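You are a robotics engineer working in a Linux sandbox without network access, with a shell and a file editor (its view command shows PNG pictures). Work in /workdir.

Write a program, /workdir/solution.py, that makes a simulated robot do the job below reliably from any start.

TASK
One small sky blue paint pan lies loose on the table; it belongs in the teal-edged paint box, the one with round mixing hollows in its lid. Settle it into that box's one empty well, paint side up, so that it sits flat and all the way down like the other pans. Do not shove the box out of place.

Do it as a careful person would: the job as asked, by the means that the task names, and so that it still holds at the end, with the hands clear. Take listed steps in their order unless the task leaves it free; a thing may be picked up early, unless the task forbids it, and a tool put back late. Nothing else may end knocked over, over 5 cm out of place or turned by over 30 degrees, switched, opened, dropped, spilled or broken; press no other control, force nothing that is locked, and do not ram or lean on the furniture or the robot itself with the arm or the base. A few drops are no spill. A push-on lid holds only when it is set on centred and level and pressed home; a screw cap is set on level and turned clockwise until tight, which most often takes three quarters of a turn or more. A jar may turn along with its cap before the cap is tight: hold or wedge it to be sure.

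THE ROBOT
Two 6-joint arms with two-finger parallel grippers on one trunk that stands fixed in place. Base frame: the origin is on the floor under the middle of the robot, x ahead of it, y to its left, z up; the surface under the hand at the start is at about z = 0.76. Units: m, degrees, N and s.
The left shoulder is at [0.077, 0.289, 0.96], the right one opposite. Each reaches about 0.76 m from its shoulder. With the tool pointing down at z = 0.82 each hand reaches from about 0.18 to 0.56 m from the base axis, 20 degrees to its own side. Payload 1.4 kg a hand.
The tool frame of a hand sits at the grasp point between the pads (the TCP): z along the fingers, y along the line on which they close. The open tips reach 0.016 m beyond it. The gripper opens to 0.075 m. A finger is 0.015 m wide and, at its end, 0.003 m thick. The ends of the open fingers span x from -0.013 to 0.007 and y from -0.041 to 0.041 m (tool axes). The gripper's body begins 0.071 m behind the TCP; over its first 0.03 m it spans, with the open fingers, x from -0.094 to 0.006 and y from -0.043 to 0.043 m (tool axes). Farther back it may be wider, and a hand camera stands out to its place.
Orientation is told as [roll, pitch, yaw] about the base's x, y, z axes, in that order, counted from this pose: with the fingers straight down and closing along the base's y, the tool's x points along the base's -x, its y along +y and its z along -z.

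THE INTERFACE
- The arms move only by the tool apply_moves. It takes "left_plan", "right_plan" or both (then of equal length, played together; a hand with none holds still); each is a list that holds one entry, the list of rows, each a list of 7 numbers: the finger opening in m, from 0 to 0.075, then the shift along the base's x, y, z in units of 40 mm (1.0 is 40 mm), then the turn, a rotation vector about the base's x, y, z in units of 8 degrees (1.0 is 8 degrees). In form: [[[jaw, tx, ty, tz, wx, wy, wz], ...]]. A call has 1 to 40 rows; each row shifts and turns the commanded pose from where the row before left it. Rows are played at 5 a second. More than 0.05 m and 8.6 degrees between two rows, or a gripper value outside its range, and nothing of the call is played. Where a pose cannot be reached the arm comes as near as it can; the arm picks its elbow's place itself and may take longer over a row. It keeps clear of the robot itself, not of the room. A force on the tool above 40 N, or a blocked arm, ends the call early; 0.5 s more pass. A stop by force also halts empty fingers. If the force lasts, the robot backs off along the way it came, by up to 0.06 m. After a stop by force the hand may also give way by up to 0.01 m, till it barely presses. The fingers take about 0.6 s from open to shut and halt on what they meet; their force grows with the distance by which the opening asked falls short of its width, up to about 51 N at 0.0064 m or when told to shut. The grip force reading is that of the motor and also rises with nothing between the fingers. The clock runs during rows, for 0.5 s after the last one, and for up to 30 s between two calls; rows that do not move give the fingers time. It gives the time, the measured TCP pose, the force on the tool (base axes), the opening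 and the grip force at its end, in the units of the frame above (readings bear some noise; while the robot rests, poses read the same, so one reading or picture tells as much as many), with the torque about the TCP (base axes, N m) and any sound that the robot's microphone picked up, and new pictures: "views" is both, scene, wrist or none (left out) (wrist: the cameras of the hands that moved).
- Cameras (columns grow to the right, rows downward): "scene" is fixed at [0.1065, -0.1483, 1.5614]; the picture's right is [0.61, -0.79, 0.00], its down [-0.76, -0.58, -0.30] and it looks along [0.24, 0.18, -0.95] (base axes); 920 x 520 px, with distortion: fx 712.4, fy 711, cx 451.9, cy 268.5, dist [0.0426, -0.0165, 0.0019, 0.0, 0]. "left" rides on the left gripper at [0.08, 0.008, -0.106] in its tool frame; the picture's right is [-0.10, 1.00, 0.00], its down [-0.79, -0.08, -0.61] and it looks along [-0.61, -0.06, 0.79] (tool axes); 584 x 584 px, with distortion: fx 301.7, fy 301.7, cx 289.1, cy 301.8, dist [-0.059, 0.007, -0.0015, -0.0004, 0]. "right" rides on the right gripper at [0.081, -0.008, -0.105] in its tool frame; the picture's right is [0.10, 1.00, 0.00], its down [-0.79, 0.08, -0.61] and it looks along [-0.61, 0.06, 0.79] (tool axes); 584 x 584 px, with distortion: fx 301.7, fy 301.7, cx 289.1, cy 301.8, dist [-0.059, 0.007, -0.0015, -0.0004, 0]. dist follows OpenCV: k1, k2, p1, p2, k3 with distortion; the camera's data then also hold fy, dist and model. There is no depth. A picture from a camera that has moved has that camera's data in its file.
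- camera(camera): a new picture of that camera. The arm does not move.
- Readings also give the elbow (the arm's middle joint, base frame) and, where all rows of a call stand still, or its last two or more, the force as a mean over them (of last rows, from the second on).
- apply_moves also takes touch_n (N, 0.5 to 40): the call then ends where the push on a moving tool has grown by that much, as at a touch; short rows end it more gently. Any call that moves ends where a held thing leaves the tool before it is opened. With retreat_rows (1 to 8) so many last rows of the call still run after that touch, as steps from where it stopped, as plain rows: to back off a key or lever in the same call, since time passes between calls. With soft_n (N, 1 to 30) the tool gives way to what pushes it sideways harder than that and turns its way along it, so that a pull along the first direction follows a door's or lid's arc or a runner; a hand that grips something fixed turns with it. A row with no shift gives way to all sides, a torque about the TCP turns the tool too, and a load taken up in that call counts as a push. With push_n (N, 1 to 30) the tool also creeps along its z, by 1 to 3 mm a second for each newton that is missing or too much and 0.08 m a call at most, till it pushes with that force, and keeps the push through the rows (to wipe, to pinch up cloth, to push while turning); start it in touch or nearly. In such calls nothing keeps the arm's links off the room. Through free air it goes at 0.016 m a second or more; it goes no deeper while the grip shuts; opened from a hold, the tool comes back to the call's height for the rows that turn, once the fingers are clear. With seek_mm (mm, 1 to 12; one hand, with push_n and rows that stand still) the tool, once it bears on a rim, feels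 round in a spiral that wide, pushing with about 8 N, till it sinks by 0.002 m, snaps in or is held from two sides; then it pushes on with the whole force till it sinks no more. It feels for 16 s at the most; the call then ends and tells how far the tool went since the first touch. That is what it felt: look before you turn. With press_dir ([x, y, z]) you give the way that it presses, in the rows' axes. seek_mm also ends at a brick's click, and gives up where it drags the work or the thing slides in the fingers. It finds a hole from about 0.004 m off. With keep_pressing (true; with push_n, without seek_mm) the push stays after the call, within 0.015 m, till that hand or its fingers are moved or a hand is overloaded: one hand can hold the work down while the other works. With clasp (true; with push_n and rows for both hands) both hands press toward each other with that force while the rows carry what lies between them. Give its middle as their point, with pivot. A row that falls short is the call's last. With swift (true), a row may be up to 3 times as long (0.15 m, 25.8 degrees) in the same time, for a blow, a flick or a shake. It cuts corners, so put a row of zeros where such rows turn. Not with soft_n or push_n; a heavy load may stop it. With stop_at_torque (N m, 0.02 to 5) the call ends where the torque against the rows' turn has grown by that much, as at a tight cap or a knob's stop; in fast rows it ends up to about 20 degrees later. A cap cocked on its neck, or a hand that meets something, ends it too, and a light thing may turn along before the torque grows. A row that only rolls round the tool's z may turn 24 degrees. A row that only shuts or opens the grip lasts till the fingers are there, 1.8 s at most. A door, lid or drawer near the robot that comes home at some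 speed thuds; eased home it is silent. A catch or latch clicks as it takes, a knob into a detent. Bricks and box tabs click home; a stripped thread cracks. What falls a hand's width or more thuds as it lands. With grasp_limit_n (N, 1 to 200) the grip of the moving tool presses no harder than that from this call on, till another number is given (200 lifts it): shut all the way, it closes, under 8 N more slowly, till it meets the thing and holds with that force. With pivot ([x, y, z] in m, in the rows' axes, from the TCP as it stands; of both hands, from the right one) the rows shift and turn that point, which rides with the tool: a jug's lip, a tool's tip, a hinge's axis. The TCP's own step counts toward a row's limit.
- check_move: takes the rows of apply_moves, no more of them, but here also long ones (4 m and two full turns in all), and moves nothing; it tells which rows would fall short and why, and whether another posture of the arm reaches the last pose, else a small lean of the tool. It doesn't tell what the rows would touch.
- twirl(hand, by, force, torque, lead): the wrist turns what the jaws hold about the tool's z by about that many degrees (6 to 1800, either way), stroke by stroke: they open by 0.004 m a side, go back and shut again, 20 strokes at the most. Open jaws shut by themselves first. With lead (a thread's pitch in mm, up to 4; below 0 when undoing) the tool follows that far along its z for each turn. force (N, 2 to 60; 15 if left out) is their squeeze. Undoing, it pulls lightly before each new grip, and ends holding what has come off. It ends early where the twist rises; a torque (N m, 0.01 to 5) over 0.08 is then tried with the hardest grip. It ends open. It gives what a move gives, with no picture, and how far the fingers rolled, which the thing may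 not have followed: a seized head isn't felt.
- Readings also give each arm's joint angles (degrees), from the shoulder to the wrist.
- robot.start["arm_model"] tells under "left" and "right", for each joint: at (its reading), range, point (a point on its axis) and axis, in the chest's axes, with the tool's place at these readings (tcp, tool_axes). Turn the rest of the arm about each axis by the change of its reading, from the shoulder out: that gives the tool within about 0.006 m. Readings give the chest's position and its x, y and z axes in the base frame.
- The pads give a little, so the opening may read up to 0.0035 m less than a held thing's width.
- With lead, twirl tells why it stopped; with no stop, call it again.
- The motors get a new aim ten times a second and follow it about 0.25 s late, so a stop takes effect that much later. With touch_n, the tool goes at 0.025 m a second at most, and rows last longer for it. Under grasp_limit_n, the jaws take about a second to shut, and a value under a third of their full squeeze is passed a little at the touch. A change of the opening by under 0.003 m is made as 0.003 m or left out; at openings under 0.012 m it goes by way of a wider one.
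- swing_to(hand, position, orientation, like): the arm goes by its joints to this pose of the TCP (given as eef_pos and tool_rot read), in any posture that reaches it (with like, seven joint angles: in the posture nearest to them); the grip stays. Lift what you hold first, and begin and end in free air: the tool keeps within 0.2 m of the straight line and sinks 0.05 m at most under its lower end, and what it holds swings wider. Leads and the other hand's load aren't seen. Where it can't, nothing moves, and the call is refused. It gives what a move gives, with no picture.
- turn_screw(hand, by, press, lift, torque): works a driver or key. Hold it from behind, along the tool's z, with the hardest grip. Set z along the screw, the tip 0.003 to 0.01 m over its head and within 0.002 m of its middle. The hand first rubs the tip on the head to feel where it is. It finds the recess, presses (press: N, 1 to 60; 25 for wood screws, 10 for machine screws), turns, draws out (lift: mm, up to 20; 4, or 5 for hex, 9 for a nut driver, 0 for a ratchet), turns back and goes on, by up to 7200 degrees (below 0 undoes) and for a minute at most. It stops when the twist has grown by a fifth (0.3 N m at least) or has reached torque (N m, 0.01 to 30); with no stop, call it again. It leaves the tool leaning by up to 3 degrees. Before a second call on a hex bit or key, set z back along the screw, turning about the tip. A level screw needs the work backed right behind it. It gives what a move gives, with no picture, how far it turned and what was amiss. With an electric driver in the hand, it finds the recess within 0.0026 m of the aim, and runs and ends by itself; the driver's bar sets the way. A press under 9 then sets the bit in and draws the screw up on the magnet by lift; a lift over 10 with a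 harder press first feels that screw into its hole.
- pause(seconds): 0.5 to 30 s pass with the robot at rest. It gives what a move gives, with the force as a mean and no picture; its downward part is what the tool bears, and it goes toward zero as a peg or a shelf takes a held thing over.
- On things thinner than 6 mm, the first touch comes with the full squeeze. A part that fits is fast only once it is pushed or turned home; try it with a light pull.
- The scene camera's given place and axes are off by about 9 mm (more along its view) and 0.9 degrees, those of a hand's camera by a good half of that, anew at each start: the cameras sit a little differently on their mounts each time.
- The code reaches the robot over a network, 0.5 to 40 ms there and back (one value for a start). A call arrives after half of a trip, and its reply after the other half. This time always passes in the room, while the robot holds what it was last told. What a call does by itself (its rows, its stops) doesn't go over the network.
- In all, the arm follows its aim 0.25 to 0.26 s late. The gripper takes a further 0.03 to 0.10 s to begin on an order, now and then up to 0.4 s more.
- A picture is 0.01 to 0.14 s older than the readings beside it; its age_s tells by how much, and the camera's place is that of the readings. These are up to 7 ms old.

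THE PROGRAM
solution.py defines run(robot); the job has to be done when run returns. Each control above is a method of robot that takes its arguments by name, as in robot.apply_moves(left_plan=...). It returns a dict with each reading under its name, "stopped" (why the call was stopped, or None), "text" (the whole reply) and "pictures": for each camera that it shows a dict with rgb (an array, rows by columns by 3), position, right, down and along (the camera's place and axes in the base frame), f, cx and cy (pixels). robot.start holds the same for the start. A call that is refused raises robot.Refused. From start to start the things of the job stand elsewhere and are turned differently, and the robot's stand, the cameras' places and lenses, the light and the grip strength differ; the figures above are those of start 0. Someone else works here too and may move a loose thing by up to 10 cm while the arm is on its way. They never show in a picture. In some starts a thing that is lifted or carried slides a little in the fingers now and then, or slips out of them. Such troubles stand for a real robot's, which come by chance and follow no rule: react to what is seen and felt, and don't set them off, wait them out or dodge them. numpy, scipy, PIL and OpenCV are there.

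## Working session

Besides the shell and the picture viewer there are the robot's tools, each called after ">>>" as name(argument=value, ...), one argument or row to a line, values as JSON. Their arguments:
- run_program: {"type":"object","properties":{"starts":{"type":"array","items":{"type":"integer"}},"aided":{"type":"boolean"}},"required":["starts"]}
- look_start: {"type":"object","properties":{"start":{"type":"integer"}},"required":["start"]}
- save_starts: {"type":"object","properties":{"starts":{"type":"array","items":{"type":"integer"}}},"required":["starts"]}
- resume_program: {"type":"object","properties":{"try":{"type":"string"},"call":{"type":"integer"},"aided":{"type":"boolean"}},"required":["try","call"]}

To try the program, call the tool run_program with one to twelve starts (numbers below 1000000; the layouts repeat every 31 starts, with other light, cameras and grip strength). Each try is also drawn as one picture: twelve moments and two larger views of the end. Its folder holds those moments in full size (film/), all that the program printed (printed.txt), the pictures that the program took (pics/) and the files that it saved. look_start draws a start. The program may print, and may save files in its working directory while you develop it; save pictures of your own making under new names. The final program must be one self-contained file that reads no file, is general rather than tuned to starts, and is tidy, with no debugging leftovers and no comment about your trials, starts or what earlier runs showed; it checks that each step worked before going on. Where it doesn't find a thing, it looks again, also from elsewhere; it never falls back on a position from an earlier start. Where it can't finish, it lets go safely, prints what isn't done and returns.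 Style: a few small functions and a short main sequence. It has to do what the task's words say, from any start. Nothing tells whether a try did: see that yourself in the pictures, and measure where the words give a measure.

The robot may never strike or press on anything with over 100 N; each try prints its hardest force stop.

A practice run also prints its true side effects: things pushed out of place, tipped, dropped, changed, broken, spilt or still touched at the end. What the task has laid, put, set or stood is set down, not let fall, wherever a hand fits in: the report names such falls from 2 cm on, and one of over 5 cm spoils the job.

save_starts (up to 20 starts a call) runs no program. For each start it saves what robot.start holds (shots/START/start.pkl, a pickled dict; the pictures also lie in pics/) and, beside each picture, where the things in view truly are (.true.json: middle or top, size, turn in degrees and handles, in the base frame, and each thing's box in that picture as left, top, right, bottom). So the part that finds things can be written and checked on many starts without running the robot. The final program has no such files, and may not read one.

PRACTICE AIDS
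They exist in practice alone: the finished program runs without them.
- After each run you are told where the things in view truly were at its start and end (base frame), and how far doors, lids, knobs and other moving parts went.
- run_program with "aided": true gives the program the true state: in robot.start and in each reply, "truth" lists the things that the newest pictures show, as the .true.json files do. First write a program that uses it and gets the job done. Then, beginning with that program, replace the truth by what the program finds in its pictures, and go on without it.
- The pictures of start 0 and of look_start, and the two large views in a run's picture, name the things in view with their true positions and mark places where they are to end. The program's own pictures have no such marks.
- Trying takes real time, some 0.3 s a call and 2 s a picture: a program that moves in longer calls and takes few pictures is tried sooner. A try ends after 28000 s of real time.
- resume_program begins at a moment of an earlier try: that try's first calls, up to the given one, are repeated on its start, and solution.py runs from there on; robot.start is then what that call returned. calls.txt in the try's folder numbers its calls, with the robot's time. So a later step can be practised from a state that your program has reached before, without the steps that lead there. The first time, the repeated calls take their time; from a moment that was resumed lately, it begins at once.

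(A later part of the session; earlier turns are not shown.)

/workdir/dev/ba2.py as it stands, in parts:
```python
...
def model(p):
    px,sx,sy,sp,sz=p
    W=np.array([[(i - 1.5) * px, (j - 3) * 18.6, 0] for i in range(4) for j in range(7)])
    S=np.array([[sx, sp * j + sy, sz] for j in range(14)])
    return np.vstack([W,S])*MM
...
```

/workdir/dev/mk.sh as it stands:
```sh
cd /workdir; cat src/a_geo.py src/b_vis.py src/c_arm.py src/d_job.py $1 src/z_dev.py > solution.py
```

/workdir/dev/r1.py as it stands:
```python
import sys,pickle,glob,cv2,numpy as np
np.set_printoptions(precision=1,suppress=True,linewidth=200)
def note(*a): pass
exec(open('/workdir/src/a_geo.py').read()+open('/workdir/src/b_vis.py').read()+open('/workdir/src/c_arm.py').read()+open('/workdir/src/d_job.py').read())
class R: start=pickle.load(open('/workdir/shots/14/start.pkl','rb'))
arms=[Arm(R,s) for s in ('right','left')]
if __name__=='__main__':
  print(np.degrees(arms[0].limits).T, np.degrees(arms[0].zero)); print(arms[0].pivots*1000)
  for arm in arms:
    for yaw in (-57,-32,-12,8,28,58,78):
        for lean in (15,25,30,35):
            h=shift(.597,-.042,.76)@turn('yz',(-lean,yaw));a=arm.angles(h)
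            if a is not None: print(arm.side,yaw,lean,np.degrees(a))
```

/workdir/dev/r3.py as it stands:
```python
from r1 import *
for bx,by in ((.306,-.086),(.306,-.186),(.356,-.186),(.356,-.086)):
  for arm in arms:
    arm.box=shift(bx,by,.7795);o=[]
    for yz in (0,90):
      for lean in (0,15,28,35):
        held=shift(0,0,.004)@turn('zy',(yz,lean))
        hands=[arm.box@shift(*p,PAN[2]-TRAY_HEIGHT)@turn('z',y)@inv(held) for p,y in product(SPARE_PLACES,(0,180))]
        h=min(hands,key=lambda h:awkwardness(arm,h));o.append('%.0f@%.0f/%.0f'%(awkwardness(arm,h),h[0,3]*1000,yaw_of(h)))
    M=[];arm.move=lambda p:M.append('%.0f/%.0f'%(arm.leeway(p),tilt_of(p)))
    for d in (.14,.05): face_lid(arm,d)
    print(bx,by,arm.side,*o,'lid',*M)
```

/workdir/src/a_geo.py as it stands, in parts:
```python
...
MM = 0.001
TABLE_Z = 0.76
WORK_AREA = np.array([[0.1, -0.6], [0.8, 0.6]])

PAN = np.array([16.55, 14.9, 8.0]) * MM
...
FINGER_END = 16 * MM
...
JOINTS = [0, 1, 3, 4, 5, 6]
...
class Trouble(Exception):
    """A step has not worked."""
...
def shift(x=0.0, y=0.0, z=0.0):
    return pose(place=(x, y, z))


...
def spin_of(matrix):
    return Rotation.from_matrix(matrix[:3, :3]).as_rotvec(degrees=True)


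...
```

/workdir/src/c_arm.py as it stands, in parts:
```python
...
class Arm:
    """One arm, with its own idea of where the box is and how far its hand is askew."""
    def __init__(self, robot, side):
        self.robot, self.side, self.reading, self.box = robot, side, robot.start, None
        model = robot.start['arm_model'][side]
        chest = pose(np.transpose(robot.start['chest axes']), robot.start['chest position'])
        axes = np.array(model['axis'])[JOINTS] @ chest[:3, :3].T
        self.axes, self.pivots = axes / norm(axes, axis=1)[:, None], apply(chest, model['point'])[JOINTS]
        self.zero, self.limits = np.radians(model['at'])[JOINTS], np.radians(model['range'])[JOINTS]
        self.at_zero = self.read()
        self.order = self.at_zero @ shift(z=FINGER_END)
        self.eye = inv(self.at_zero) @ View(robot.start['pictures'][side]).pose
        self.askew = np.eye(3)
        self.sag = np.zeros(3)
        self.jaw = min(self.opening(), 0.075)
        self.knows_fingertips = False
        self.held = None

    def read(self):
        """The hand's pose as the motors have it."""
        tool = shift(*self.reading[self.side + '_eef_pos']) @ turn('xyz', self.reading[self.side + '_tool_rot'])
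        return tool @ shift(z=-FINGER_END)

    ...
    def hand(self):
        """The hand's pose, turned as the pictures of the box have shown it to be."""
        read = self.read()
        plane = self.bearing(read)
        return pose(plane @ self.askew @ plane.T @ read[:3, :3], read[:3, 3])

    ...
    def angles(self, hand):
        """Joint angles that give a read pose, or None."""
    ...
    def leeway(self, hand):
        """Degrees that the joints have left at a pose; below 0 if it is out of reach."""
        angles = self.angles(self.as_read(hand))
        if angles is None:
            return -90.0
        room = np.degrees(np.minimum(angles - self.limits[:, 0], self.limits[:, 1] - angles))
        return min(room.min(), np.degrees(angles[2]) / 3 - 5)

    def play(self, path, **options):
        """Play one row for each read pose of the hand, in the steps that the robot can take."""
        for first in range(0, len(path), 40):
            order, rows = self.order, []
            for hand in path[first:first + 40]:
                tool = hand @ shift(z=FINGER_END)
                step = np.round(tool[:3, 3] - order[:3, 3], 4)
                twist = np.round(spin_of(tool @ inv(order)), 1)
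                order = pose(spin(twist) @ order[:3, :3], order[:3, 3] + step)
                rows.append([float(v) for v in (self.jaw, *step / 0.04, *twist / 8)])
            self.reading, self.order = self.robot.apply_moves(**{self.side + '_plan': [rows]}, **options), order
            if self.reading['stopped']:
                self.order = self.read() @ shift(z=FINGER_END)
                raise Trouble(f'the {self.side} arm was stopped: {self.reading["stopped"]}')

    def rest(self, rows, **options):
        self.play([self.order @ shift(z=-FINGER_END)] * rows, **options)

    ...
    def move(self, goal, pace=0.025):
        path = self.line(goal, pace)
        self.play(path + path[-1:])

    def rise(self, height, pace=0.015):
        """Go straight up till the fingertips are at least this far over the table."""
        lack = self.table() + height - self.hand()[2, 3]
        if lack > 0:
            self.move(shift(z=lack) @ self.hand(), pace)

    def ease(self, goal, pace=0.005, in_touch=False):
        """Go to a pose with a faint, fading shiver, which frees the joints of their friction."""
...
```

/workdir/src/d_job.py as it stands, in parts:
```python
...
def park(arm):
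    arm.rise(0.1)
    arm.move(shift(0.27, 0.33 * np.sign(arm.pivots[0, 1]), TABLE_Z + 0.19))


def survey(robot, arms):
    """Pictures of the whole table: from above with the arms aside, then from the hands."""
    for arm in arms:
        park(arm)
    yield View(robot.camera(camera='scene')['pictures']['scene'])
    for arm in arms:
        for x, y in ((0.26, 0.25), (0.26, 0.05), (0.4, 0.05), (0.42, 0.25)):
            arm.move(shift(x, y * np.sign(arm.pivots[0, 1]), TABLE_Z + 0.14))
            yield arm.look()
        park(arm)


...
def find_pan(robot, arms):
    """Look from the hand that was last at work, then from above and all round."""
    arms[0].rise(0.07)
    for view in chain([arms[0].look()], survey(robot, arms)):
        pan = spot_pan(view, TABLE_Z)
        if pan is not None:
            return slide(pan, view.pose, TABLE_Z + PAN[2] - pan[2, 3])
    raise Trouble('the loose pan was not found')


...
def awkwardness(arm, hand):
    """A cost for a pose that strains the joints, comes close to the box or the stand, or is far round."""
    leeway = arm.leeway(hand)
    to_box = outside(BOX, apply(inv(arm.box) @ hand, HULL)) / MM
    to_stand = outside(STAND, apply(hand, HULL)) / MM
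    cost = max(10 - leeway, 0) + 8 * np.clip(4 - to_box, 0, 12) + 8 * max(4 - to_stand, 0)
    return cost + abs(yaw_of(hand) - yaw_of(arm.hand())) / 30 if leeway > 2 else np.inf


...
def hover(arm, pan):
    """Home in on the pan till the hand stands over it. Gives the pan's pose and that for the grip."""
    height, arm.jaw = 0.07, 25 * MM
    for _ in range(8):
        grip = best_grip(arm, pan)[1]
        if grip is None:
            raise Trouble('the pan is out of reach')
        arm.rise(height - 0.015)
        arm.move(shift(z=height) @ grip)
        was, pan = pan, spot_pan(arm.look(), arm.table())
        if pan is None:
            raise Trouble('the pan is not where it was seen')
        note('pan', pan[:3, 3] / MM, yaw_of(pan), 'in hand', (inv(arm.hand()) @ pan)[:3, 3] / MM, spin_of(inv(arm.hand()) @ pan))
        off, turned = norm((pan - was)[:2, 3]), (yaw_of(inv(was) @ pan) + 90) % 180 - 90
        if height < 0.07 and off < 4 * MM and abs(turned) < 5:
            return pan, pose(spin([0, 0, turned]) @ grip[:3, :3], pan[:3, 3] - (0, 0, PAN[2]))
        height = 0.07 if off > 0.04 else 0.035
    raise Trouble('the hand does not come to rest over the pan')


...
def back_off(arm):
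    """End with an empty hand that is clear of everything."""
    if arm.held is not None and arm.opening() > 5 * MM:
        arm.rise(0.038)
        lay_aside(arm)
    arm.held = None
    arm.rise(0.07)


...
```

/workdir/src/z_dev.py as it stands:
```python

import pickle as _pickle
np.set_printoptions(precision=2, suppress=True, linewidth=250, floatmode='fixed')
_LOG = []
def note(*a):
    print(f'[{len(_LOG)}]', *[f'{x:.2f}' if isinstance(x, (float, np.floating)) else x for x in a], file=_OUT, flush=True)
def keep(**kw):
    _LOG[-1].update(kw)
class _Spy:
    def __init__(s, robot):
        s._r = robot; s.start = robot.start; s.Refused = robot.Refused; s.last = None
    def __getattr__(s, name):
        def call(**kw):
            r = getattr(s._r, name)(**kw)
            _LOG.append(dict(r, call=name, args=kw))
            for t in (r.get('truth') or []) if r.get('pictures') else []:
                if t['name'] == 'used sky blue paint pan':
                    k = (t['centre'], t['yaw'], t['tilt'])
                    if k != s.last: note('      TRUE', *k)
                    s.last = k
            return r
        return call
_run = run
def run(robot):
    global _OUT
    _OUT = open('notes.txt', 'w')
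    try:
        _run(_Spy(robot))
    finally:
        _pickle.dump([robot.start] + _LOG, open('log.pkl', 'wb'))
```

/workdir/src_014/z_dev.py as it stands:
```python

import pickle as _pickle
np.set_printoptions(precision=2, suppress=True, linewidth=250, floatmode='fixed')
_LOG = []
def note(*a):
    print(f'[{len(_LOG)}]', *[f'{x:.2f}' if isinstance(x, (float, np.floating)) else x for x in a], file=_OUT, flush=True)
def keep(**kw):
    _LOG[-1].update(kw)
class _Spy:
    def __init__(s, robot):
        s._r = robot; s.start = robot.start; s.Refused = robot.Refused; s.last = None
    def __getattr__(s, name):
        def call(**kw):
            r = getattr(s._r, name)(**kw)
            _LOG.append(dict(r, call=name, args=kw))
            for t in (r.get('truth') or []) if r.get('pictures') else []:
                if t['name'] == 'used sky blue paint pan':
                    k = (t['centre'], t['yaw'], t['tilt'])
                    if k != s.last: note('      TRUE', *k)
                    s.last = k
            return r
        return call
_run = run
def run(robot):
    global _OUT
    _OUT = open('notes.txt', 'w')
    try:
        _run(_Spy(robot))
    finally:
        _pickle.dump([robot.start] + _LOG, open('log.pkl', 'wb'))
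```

>>> run_program(
  starts=[0],
  aided=true,
)

```text
start 0: the program ran to its end; ended at 27 s after 10 calls; force stops 0; side effects: none; picture: runs/018_start0/film.png
truly, at the start (base frame, m): used sky blue paint pan middle [0.366, -0.015, 0.764], turned -172.0 degrees; sky blue well of the used paint box top [0.346, -0.099, 0.771], turned -90.0 degrees; used sepia paint pan middle [0.325, -0.155, 0.775], turned -90.0 degrees; used slate paint pan middle [0.325, -0.173, 0.775], turned -90.0 degrees; used olive paint pan middle [0.325, -0.136, 0.775], turned -90.0 degrees; used black paint pan middle [0.325, -0.192, 0.775], turned -90.0 degrees; used mint green paint pan middle [0.346, -0.155, 0.775], turned -90.0 degrees; used cobalt paint pan middle [0.346, -0.173, 0.775], turned -90.0 degrees; used umber paint pan middle [0.325, -0.118, 0.775], turned -90.0 degrees; used turquoise paint pan middle [0.346, -0.136, 0.775], turned -90.0 degrees; used deep green paint pan middle [0.346, -0.192, 0.775], turned -90.0 degrees; used indigo paint pan middle [0.346, -0.118, 0.775], turned -90.0 degrees; used brick red paint pan middle [0.366, -0.155, 0.775], turned -90.0 degrees; used scarlet paint pan middle [0.366, -0.173, 0.775], turned -90.0 degrees; used sap green paint pan middle [0.325, -0.099, 0.775], turned -90.0 degrees; used crimson paint pan middle [0.366, -0.136, 0.775], turned -90.0 degrees
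truly, at the end (base frame, m): used sky blue paint pan middle [0.366, -0.015, 0.764], turned -172.0 degrees; sky blue well of the used paint box top [0.346, -0.099, 0.771], turned -90.0 degrees; used deep green paint pan middle [0.346, -0.192, 0.775], turned -90.0 degrees; used violet paint pan middle [0.366, -0.192, 0.775], turned -90.0 degrees; used black paint pan middle [0.325, -0.192, 0.775], turned -90.0 degrees; used apricot paint pan middle [0.387, -0.192, 0.775], turned -90.0 degrees; used cobalt paint pan middle [0.346, -0.173, 0.775], turned -90.0 degrees; used scarlet paint pan middle [0.366, -0.173, 0.775], turned -90.0 degrees; used slate paint pan middle [0.325, -0.173, 0.775], turned -90.0 degrees; used coral paint pan middle [0.387, -0.173, 0.775], turned -90.0 degrees; used mint green paint pan middle [0.346, -0.155, 0.775], turned -90.0 degrees; used brick red paint pan middle [0.366, -0.155, 0.775], turned -90.0 degrees; used sepia paint pan middle [0.325, -0.155, 0.775], turned -90.0 degrees; used ochre paint pan middle [0.387, -0.155, 0.775], turned -90.0 degrees; used turquoise paint pan middle [0.346, -0.136, 0.775], turned -90.0 degrees; used crimson paint pan middle [0.366, -0.136, 0.775], turned -90.0 degrees
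truly, parts that move: used paint box lid turns from 0 (shut) to 185 (open) degrees: 183.9 at the start, 183.9 to 183.9 on the way, 183.9 at the end
a 5.3 [ 349.44 -250.26  949.80] [-0.20  0.20  0.10] 74.2
out 7.0 [ 480.89 -246.69  944.26] [ 0.40 -5.00  0.12] 82.4 right hand out of reach, approached as far as the arm can: row 6 (row 6: joint 4 at its end (1 is at the shoulder); short by 0.01 m and 0.0 degrees)
back 100 8.5 [ 361.10 -251.56  947.80] [-0.20  0.70  0.20] 75.1
eased 11.8 [ 360.44 -250.24  947.90] [ 0.20  0.20 -0.00] 74.4
out slow 17.7 [ 487.56 -244.65  947.70] [ 0.90 -6.30  0.05] 82.2 right hand out of reach, approached as far as the arm can: row 27 (row 27: joint 4 at its end (1 is at the shoulder); short by 0.005 m and 0.0 degrees)
back 100 19.2 [ 364.04 -250.57  945.20] [0.10 0.20 0.10] 74.1
eased 22.6 [ 359.93 -250.47  947.30] [ 0.10 -0.10 -0.30] 73.9
swing 23.3 [ 351.19 -250.73  947.70] [-0.10  0.40 -0.10] 74.1
eased 26.6 [ 348.52 -250.80  949.40] [ 0.00  0.30 -0.20] 74.2
[ 0.00 -0.00 -0.00]
```

```bash
cd /workdir && python3 - <<'EOF'
import pickle,glob,numpy as np
for d in sorted(glob.glob('runs/01[456]*')):
    L=pickle.load(open(d+'/log.pkl','rb'));o=[]
    for s in ('right','left'):
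        js=[(e[s+'_joint angles'][4],k) for k,e in enumerate(L) if k and s+'_plan' in e.get('args',{})]
        j,k=max(js);o.append(f'{s} {j} @{k} {L[k][s+"_eef_pos"]}' if j>79 else '')
    if any(o): print(d,*o)
EOF
cat > dev/r4.py <<'EOF'
from r1 import *
a=arms[0]
print('r   ',*['%5.2f'%z for z in (0,.035,.07,.1,.14,.19)])
for r in np.arange(.15,.54,.04):
    o=[]
    for z in (0,.035,.07,.1,.14,.19):
        q=a.angles(shift(.06+r,-.3,.76+z));o.append('  -  ' if q is None else '%5.0f'%np.degrees(q[3]))
    print('%.2f'%r,*o)
EOF
cd dev; python3 r4.py
```

```text
runs/014_start21 right 83.9 @23 [0.418, 0.0025, 0.8498] 
runs/015_start10 right 82.5 @163 [0.4011, -0.0495, 0.9219] 
r     0.00  0.04  0.07  0.10  0.14  0.19
0.15    21    33    44    53    63    75
0.19    24    34    43    51    61    73
0.23    27    35    44    51    61    72
0.27    31    38    46    53    62    73
0.31    35    42    49    56    64    75
0.35    41    47    54    60    68    79
0.39    47    53    59    65    74    85
0.43    55    61    67    73    83   -  
0.47    67    73    81   -     -     -  
0.51   -     -     -     -     -     -  
```

```bash
cd /workdir && python3 - <<'EOF'
s=open('src/c_arm.py').read()
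old=s[s.index("            if self.reading['stopped']:"):s.index('    def rest')]
s=s.replace(old,'''            if self.reading['stopped'] or 'out of reach' in self.reading['text']:
                self.halt()

    def halt(self):
        """After a move that has ended early, count the next rows from where the hand is."""
        self.order = self.read() @ shift(z=FINGER_END)
        if self.reading['stopped']:
            raise Trouble(f'the {self.side} arm was stopped ({self.reading["stopped"]})')
        place, rotation, joints = (self.reading[self.side + key] for key in ('_eef_pos', '_tool_rot', '_joint angles'))
        self.reading = self.robot.swing_to(hand=self.side, position=place, orientation=rotation, like=joints)
        raise Trouble(f'the {self.side} arm does not reach')

''')
s=s.replace("self.zero, self.limits = np.radians(model['at'])[JOINTS], np.radians(model['range'])[JOINTS]","self.zero = np.radians(model['at'])[JOINTS]\n        self.limits = np.radians(np.add(model['range'], (5, -5)))[JOINTS]")
open('src/c_arm.py','w').write(s)
s=open('src/d_job.py').read()
s=s.replace("    leeway = arm.leeway(hand)\n    to_box","    leeway = min(arm.leeway(hand), arm.leeway(shift(z=CLEAR) @ hand))\n    to_box")
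s=s.replace("arm.rise(0.1)","arm.rise(CLEAR)").replace("arms[0].rise(0.07)","arms[0].rise(CLEAR)").replace("arm.rise(0.07)","arm.rise(CLEAR)")
s=s.replace("height, arm.jaw = 0.07, 25 * MM","height, arm.jaw = CLEAR, 25 * MM").replace("if height < 0.07 and","if height < CLEAR and").replace("height = 0.07 if off > 0.04 else 0.035","height = CLEAR if off > 0.04 else CLEAR / 2")
s=s.replace("((0.26, 0.25), (0.26, 0.05), (0.4, 0.05), (0.42, 0.25))","((0.26, 0.25), (0.26, 0.05), (0.36, 0.07), (0.42, 0.25))")
open('src/d_job.py','w').write(s)
s=open('src/a_geo.py').read()
s=s.replace("TABLE_Z = 0.76\n","TABLE_Z = 0.76\nCLEAR = 70 * MM\n")
open('src/a_geo.py','w').write(s)
EOF
grep -n "CLEAR\|def halt" src/*.py | cut -c1-120; cd dev; python3 r3.py; python3 r2.py | sed -n '1,5p;13,15p'
cat > /tmp/exp.py <<'EOF'

def run(robot):
    arm = Arm(robot, 'right')
    a = shift(0.35, -0.25, 0.86)
    arm.move(a); arm.ease(a); print(arm.hand()[:3, 3] / MM)
    try:
        arm.move(shift(0.72, -0.2, 0.82))
    except Trouble as t:
        print(t)
    print(arm.hand()[:3, 3] / MM)
    arm.move(a); arm.ease(a); print(arm.hand()[:3, 3] / MM, spin_of(arm.hand()))
EOF
bash /workdir/dev/mk.sh /tmp/exp.py
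```

```text
src/a_geo.py:21:CLEAR = 70 * MM
src/c_arm.py:92:    def halt(self):
src/d_job.py:6:    arm.rise(CLEAR)
src/d_job.py:62:    arms[0].rise(CLEAR)
src/d_job.py:115:    leeway = min(arm.leeway(hand), arm.leeway(shift(z=CLEAR) @ hand))
src/d_job.py:133:    height, arm.jaw = CLEAR, 25 * MM
src/d_job.py:145:        if height < CLEAR and off < 4 * MM and abs(turned) < 5:
src/d_job.py:147:        height = CLEAR if off > 0.04 else CLEAR / 2
src/d_job.py:273:    arm.rise(CLEAR)
0.306 -0.086 right 0@296/0 0@337/0 0@338/0 0@338/0 3@296/90 3@296/90 3@296/90 61@296/90 lid 16/0 22/0
0.306 -0.086 left 0@296/0 0@337/0 0@338/0 0@338/0 3@296/-90 3@296/-90 3@296/-90 3@296/-90 lid 20/10 14/10
0.306 -0.186 right 0@296/0 0@337/0 0@338/0 0@338/0 3@296/90 3@296/90 3@296/90 61@296/90 lid 20/0 27/0
0.306 -0.186 left 0@296/0 0@337/0 0@338/0 0@338/0 3@296/-90 3@296/-90 3@296/-90 3@296/-90 lid 19/20 9/20
0.356 -0.186 right 0@346/0 0@347/0 0@348/0 0@348/0 3@346/90 3@346/90 3@346/90 61@346/90 lid 16/0 22/0
0.356 -0.186 left 0@346/0 0@347/0 0@348/0 0@348/0 3@346/-90 3@346/-90 3@346/-90 3@346/-90 lid 14/20 14/30
0.356 -0.086 right 0@346/0 0@347/0 0@348/0 0@348/0 3@346/90 3@346/90 3@346/90 61@346/90 lid 10/0 16/0
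0.356 -0.086 left 0@346/0 0@347/0 0@348/0 0@348/0 3@346/-90 3@346/-90 3@346/-90 3@346/-90 lid 15/10 4/10
0.6	0	R 41/35/   0	R 37/35/  15	R 36/35/  30	R 59/35/  45	L 48/35/ -30	L 49/35/ -15
0.597	-0.042	R 35/35/   0	R 33/28/  15	R 33/28/  30	R 36/28/  45	R 96/28/  45	R 50/35/ -15
0.58	0.07	L 28/28/   0	L 29/28/  15	L 37/35/  30	L 42/28/ -45	L 41/28/ -30	L 41/28/ -15
0.57	0.2	L 15/15/   0	L 15/15/  15	L 16/15/  30	L 18/15/  45	L  9/ 0/-120	L 28/15/ -15
0.45	0.3	L  0/ 0/   0	L  0/ 0/  15	L  1/ 0/  30	L  1/ 0/  45	L  2/ 0/  60	L  2/ 0/  75
0.56	-0.1	R 21/15/   0	R 21/15/  15	R 21/15/  30	R 23/15/  45	R 36/28/  60	R 30/28/  75
0.45	-0.085	R 15/ 0/  90	R 29/ 0/ 105	R 53/35/ -60	R 69/ 0/  45	R 46/ 0/  60	R 16/ 0/  75
0.3624717437085651
```

>>> run_program(
  starts=[0],
  aided=true,
)

```text
start 0: the program ran to its end; ended at 14 s after 6 calls; force stops 0; side effects: none; picture: runs/019_start0/film.png
truly, at the start (base frame, m): used sky blue paint pan middle [0.366, -0.015, 0.764], turned -172.0 degrees; sky blue well of the used paint box top [0.346, -0.099, 0.771], turned -90.0 degrees; used sepia paint pan middle [0.325, -0.155, 0.775], turned -90.0 degrees; used slate paint pan middle [0.325, -0.173, 0.775], turned -90.0 degrees; used olive paint pan middle [0.325, -0.136, 0.775], turned -90.0 degrees; used black paint pan middle [0.325, -0.192, 0.775], turned -90.0 degrees; used mint green paint pan middle [0.346, -0.155, 0.775], turned -90.0 degrees; used cobalt paint pan middle [0.346, -0.173, 0.775], turned -90.0 degrees; used umber paint pan middle [0.325, -0.118, 0.775], turned -90.0 degrees; used turquoise paint pan middle [0.346, -0.136, 0.775], turned -90.0 degrees; used deep green paint pan middle [0.346, -0.192, 0.775], turned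 -90.0 degrees; used indigo paint pan middle [0.346, -0.118, 0.775], turned -90.0 degrees; used brick red paint pan middle [0.366, -0.155, 0.775], turned -90.0 degrees; used scarlet paint pan middle [0.366, -0.173, 0.775], turned -90.0 degrees; used sap green paint pan middle [0.325, -0.099, 0.775], turned -90.0 degrees; used crimson paint pan middle [0.366, -0.136, 0.775], turned -90.0 degrees
truly, at the end (base frame, m): used sky blue paint pan middle [0.366, -0.015, 0.764], turned -172.0 degrees; sky blue well of the used paint box top [0.346, -0.099, 0.771], turned -90.0 degrees; used deep green paint pan middle [0.346, -0.192, 0.775], turned -90.0 degrees; used violet paint pan middle [0.366, -0.192, 0.775], turned -90.0 degrees; used black paint pan middle [0.325, -0.192, 0.775], turned -90.0 degrees; used apricot paint pan middle [0.387, -0.192, 0.775], turned -90.0 degrees; used cobalt paint pan middle [0.346, -0.173, 0.775], turned -90.0 degrees; used scarlet paint pan middle [0.366, -0.173, 0.775], turned -90.0 degrees; used slate paint pan middle [0.325, -0.173, 0.775], turned -90.0 degrees; used coral paint pan middle [0.387, -0.173, 0.775], turned -90.0 degrees; used mint green paint pan middle [0.346, -0.155, 0.775], turned -90.0 degrees; used brick red paint pan middle [0.366, -0.155, 0.775], turned -90.0 degrees; used sepia paint pan middle [0.325, -0.155, 0.775], turned -90.0 degrees; used ochre paint pan middle [0.387, -0.155, 0.775], turned -90.0 degrees; used turquoise paint pan middle [0.346, -0.136, 0.775], turned -90.0 degrees; used crimson paint pan middle [0.366, -0.136, 0.775], turned -90.0 degrees
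truly, parts that move: used paint box lid turns from 0 (shut) to 185 (open) degrees: 183.9 at the start, 183.9 to 183.9 on the way, 183.9 at the end
[ 350.96 -249.77  860.60]
the right arm does not reach
[ 582.38 -215.80  850.24]
[ 349.67 -250.07  859.70] [ 0.10  0.10 -0.20]
```

```bash
cd /workdir && bash dev/mk.sh && python3 -c "import ast;ast.parse(open('solution.py').read())" && grep -c "truth" src/[abcd]*.py
```

```text
src/a_geo.py:0
src/b_vis.py:0
src/c_arm.py:0
src/d_job.py:0
```

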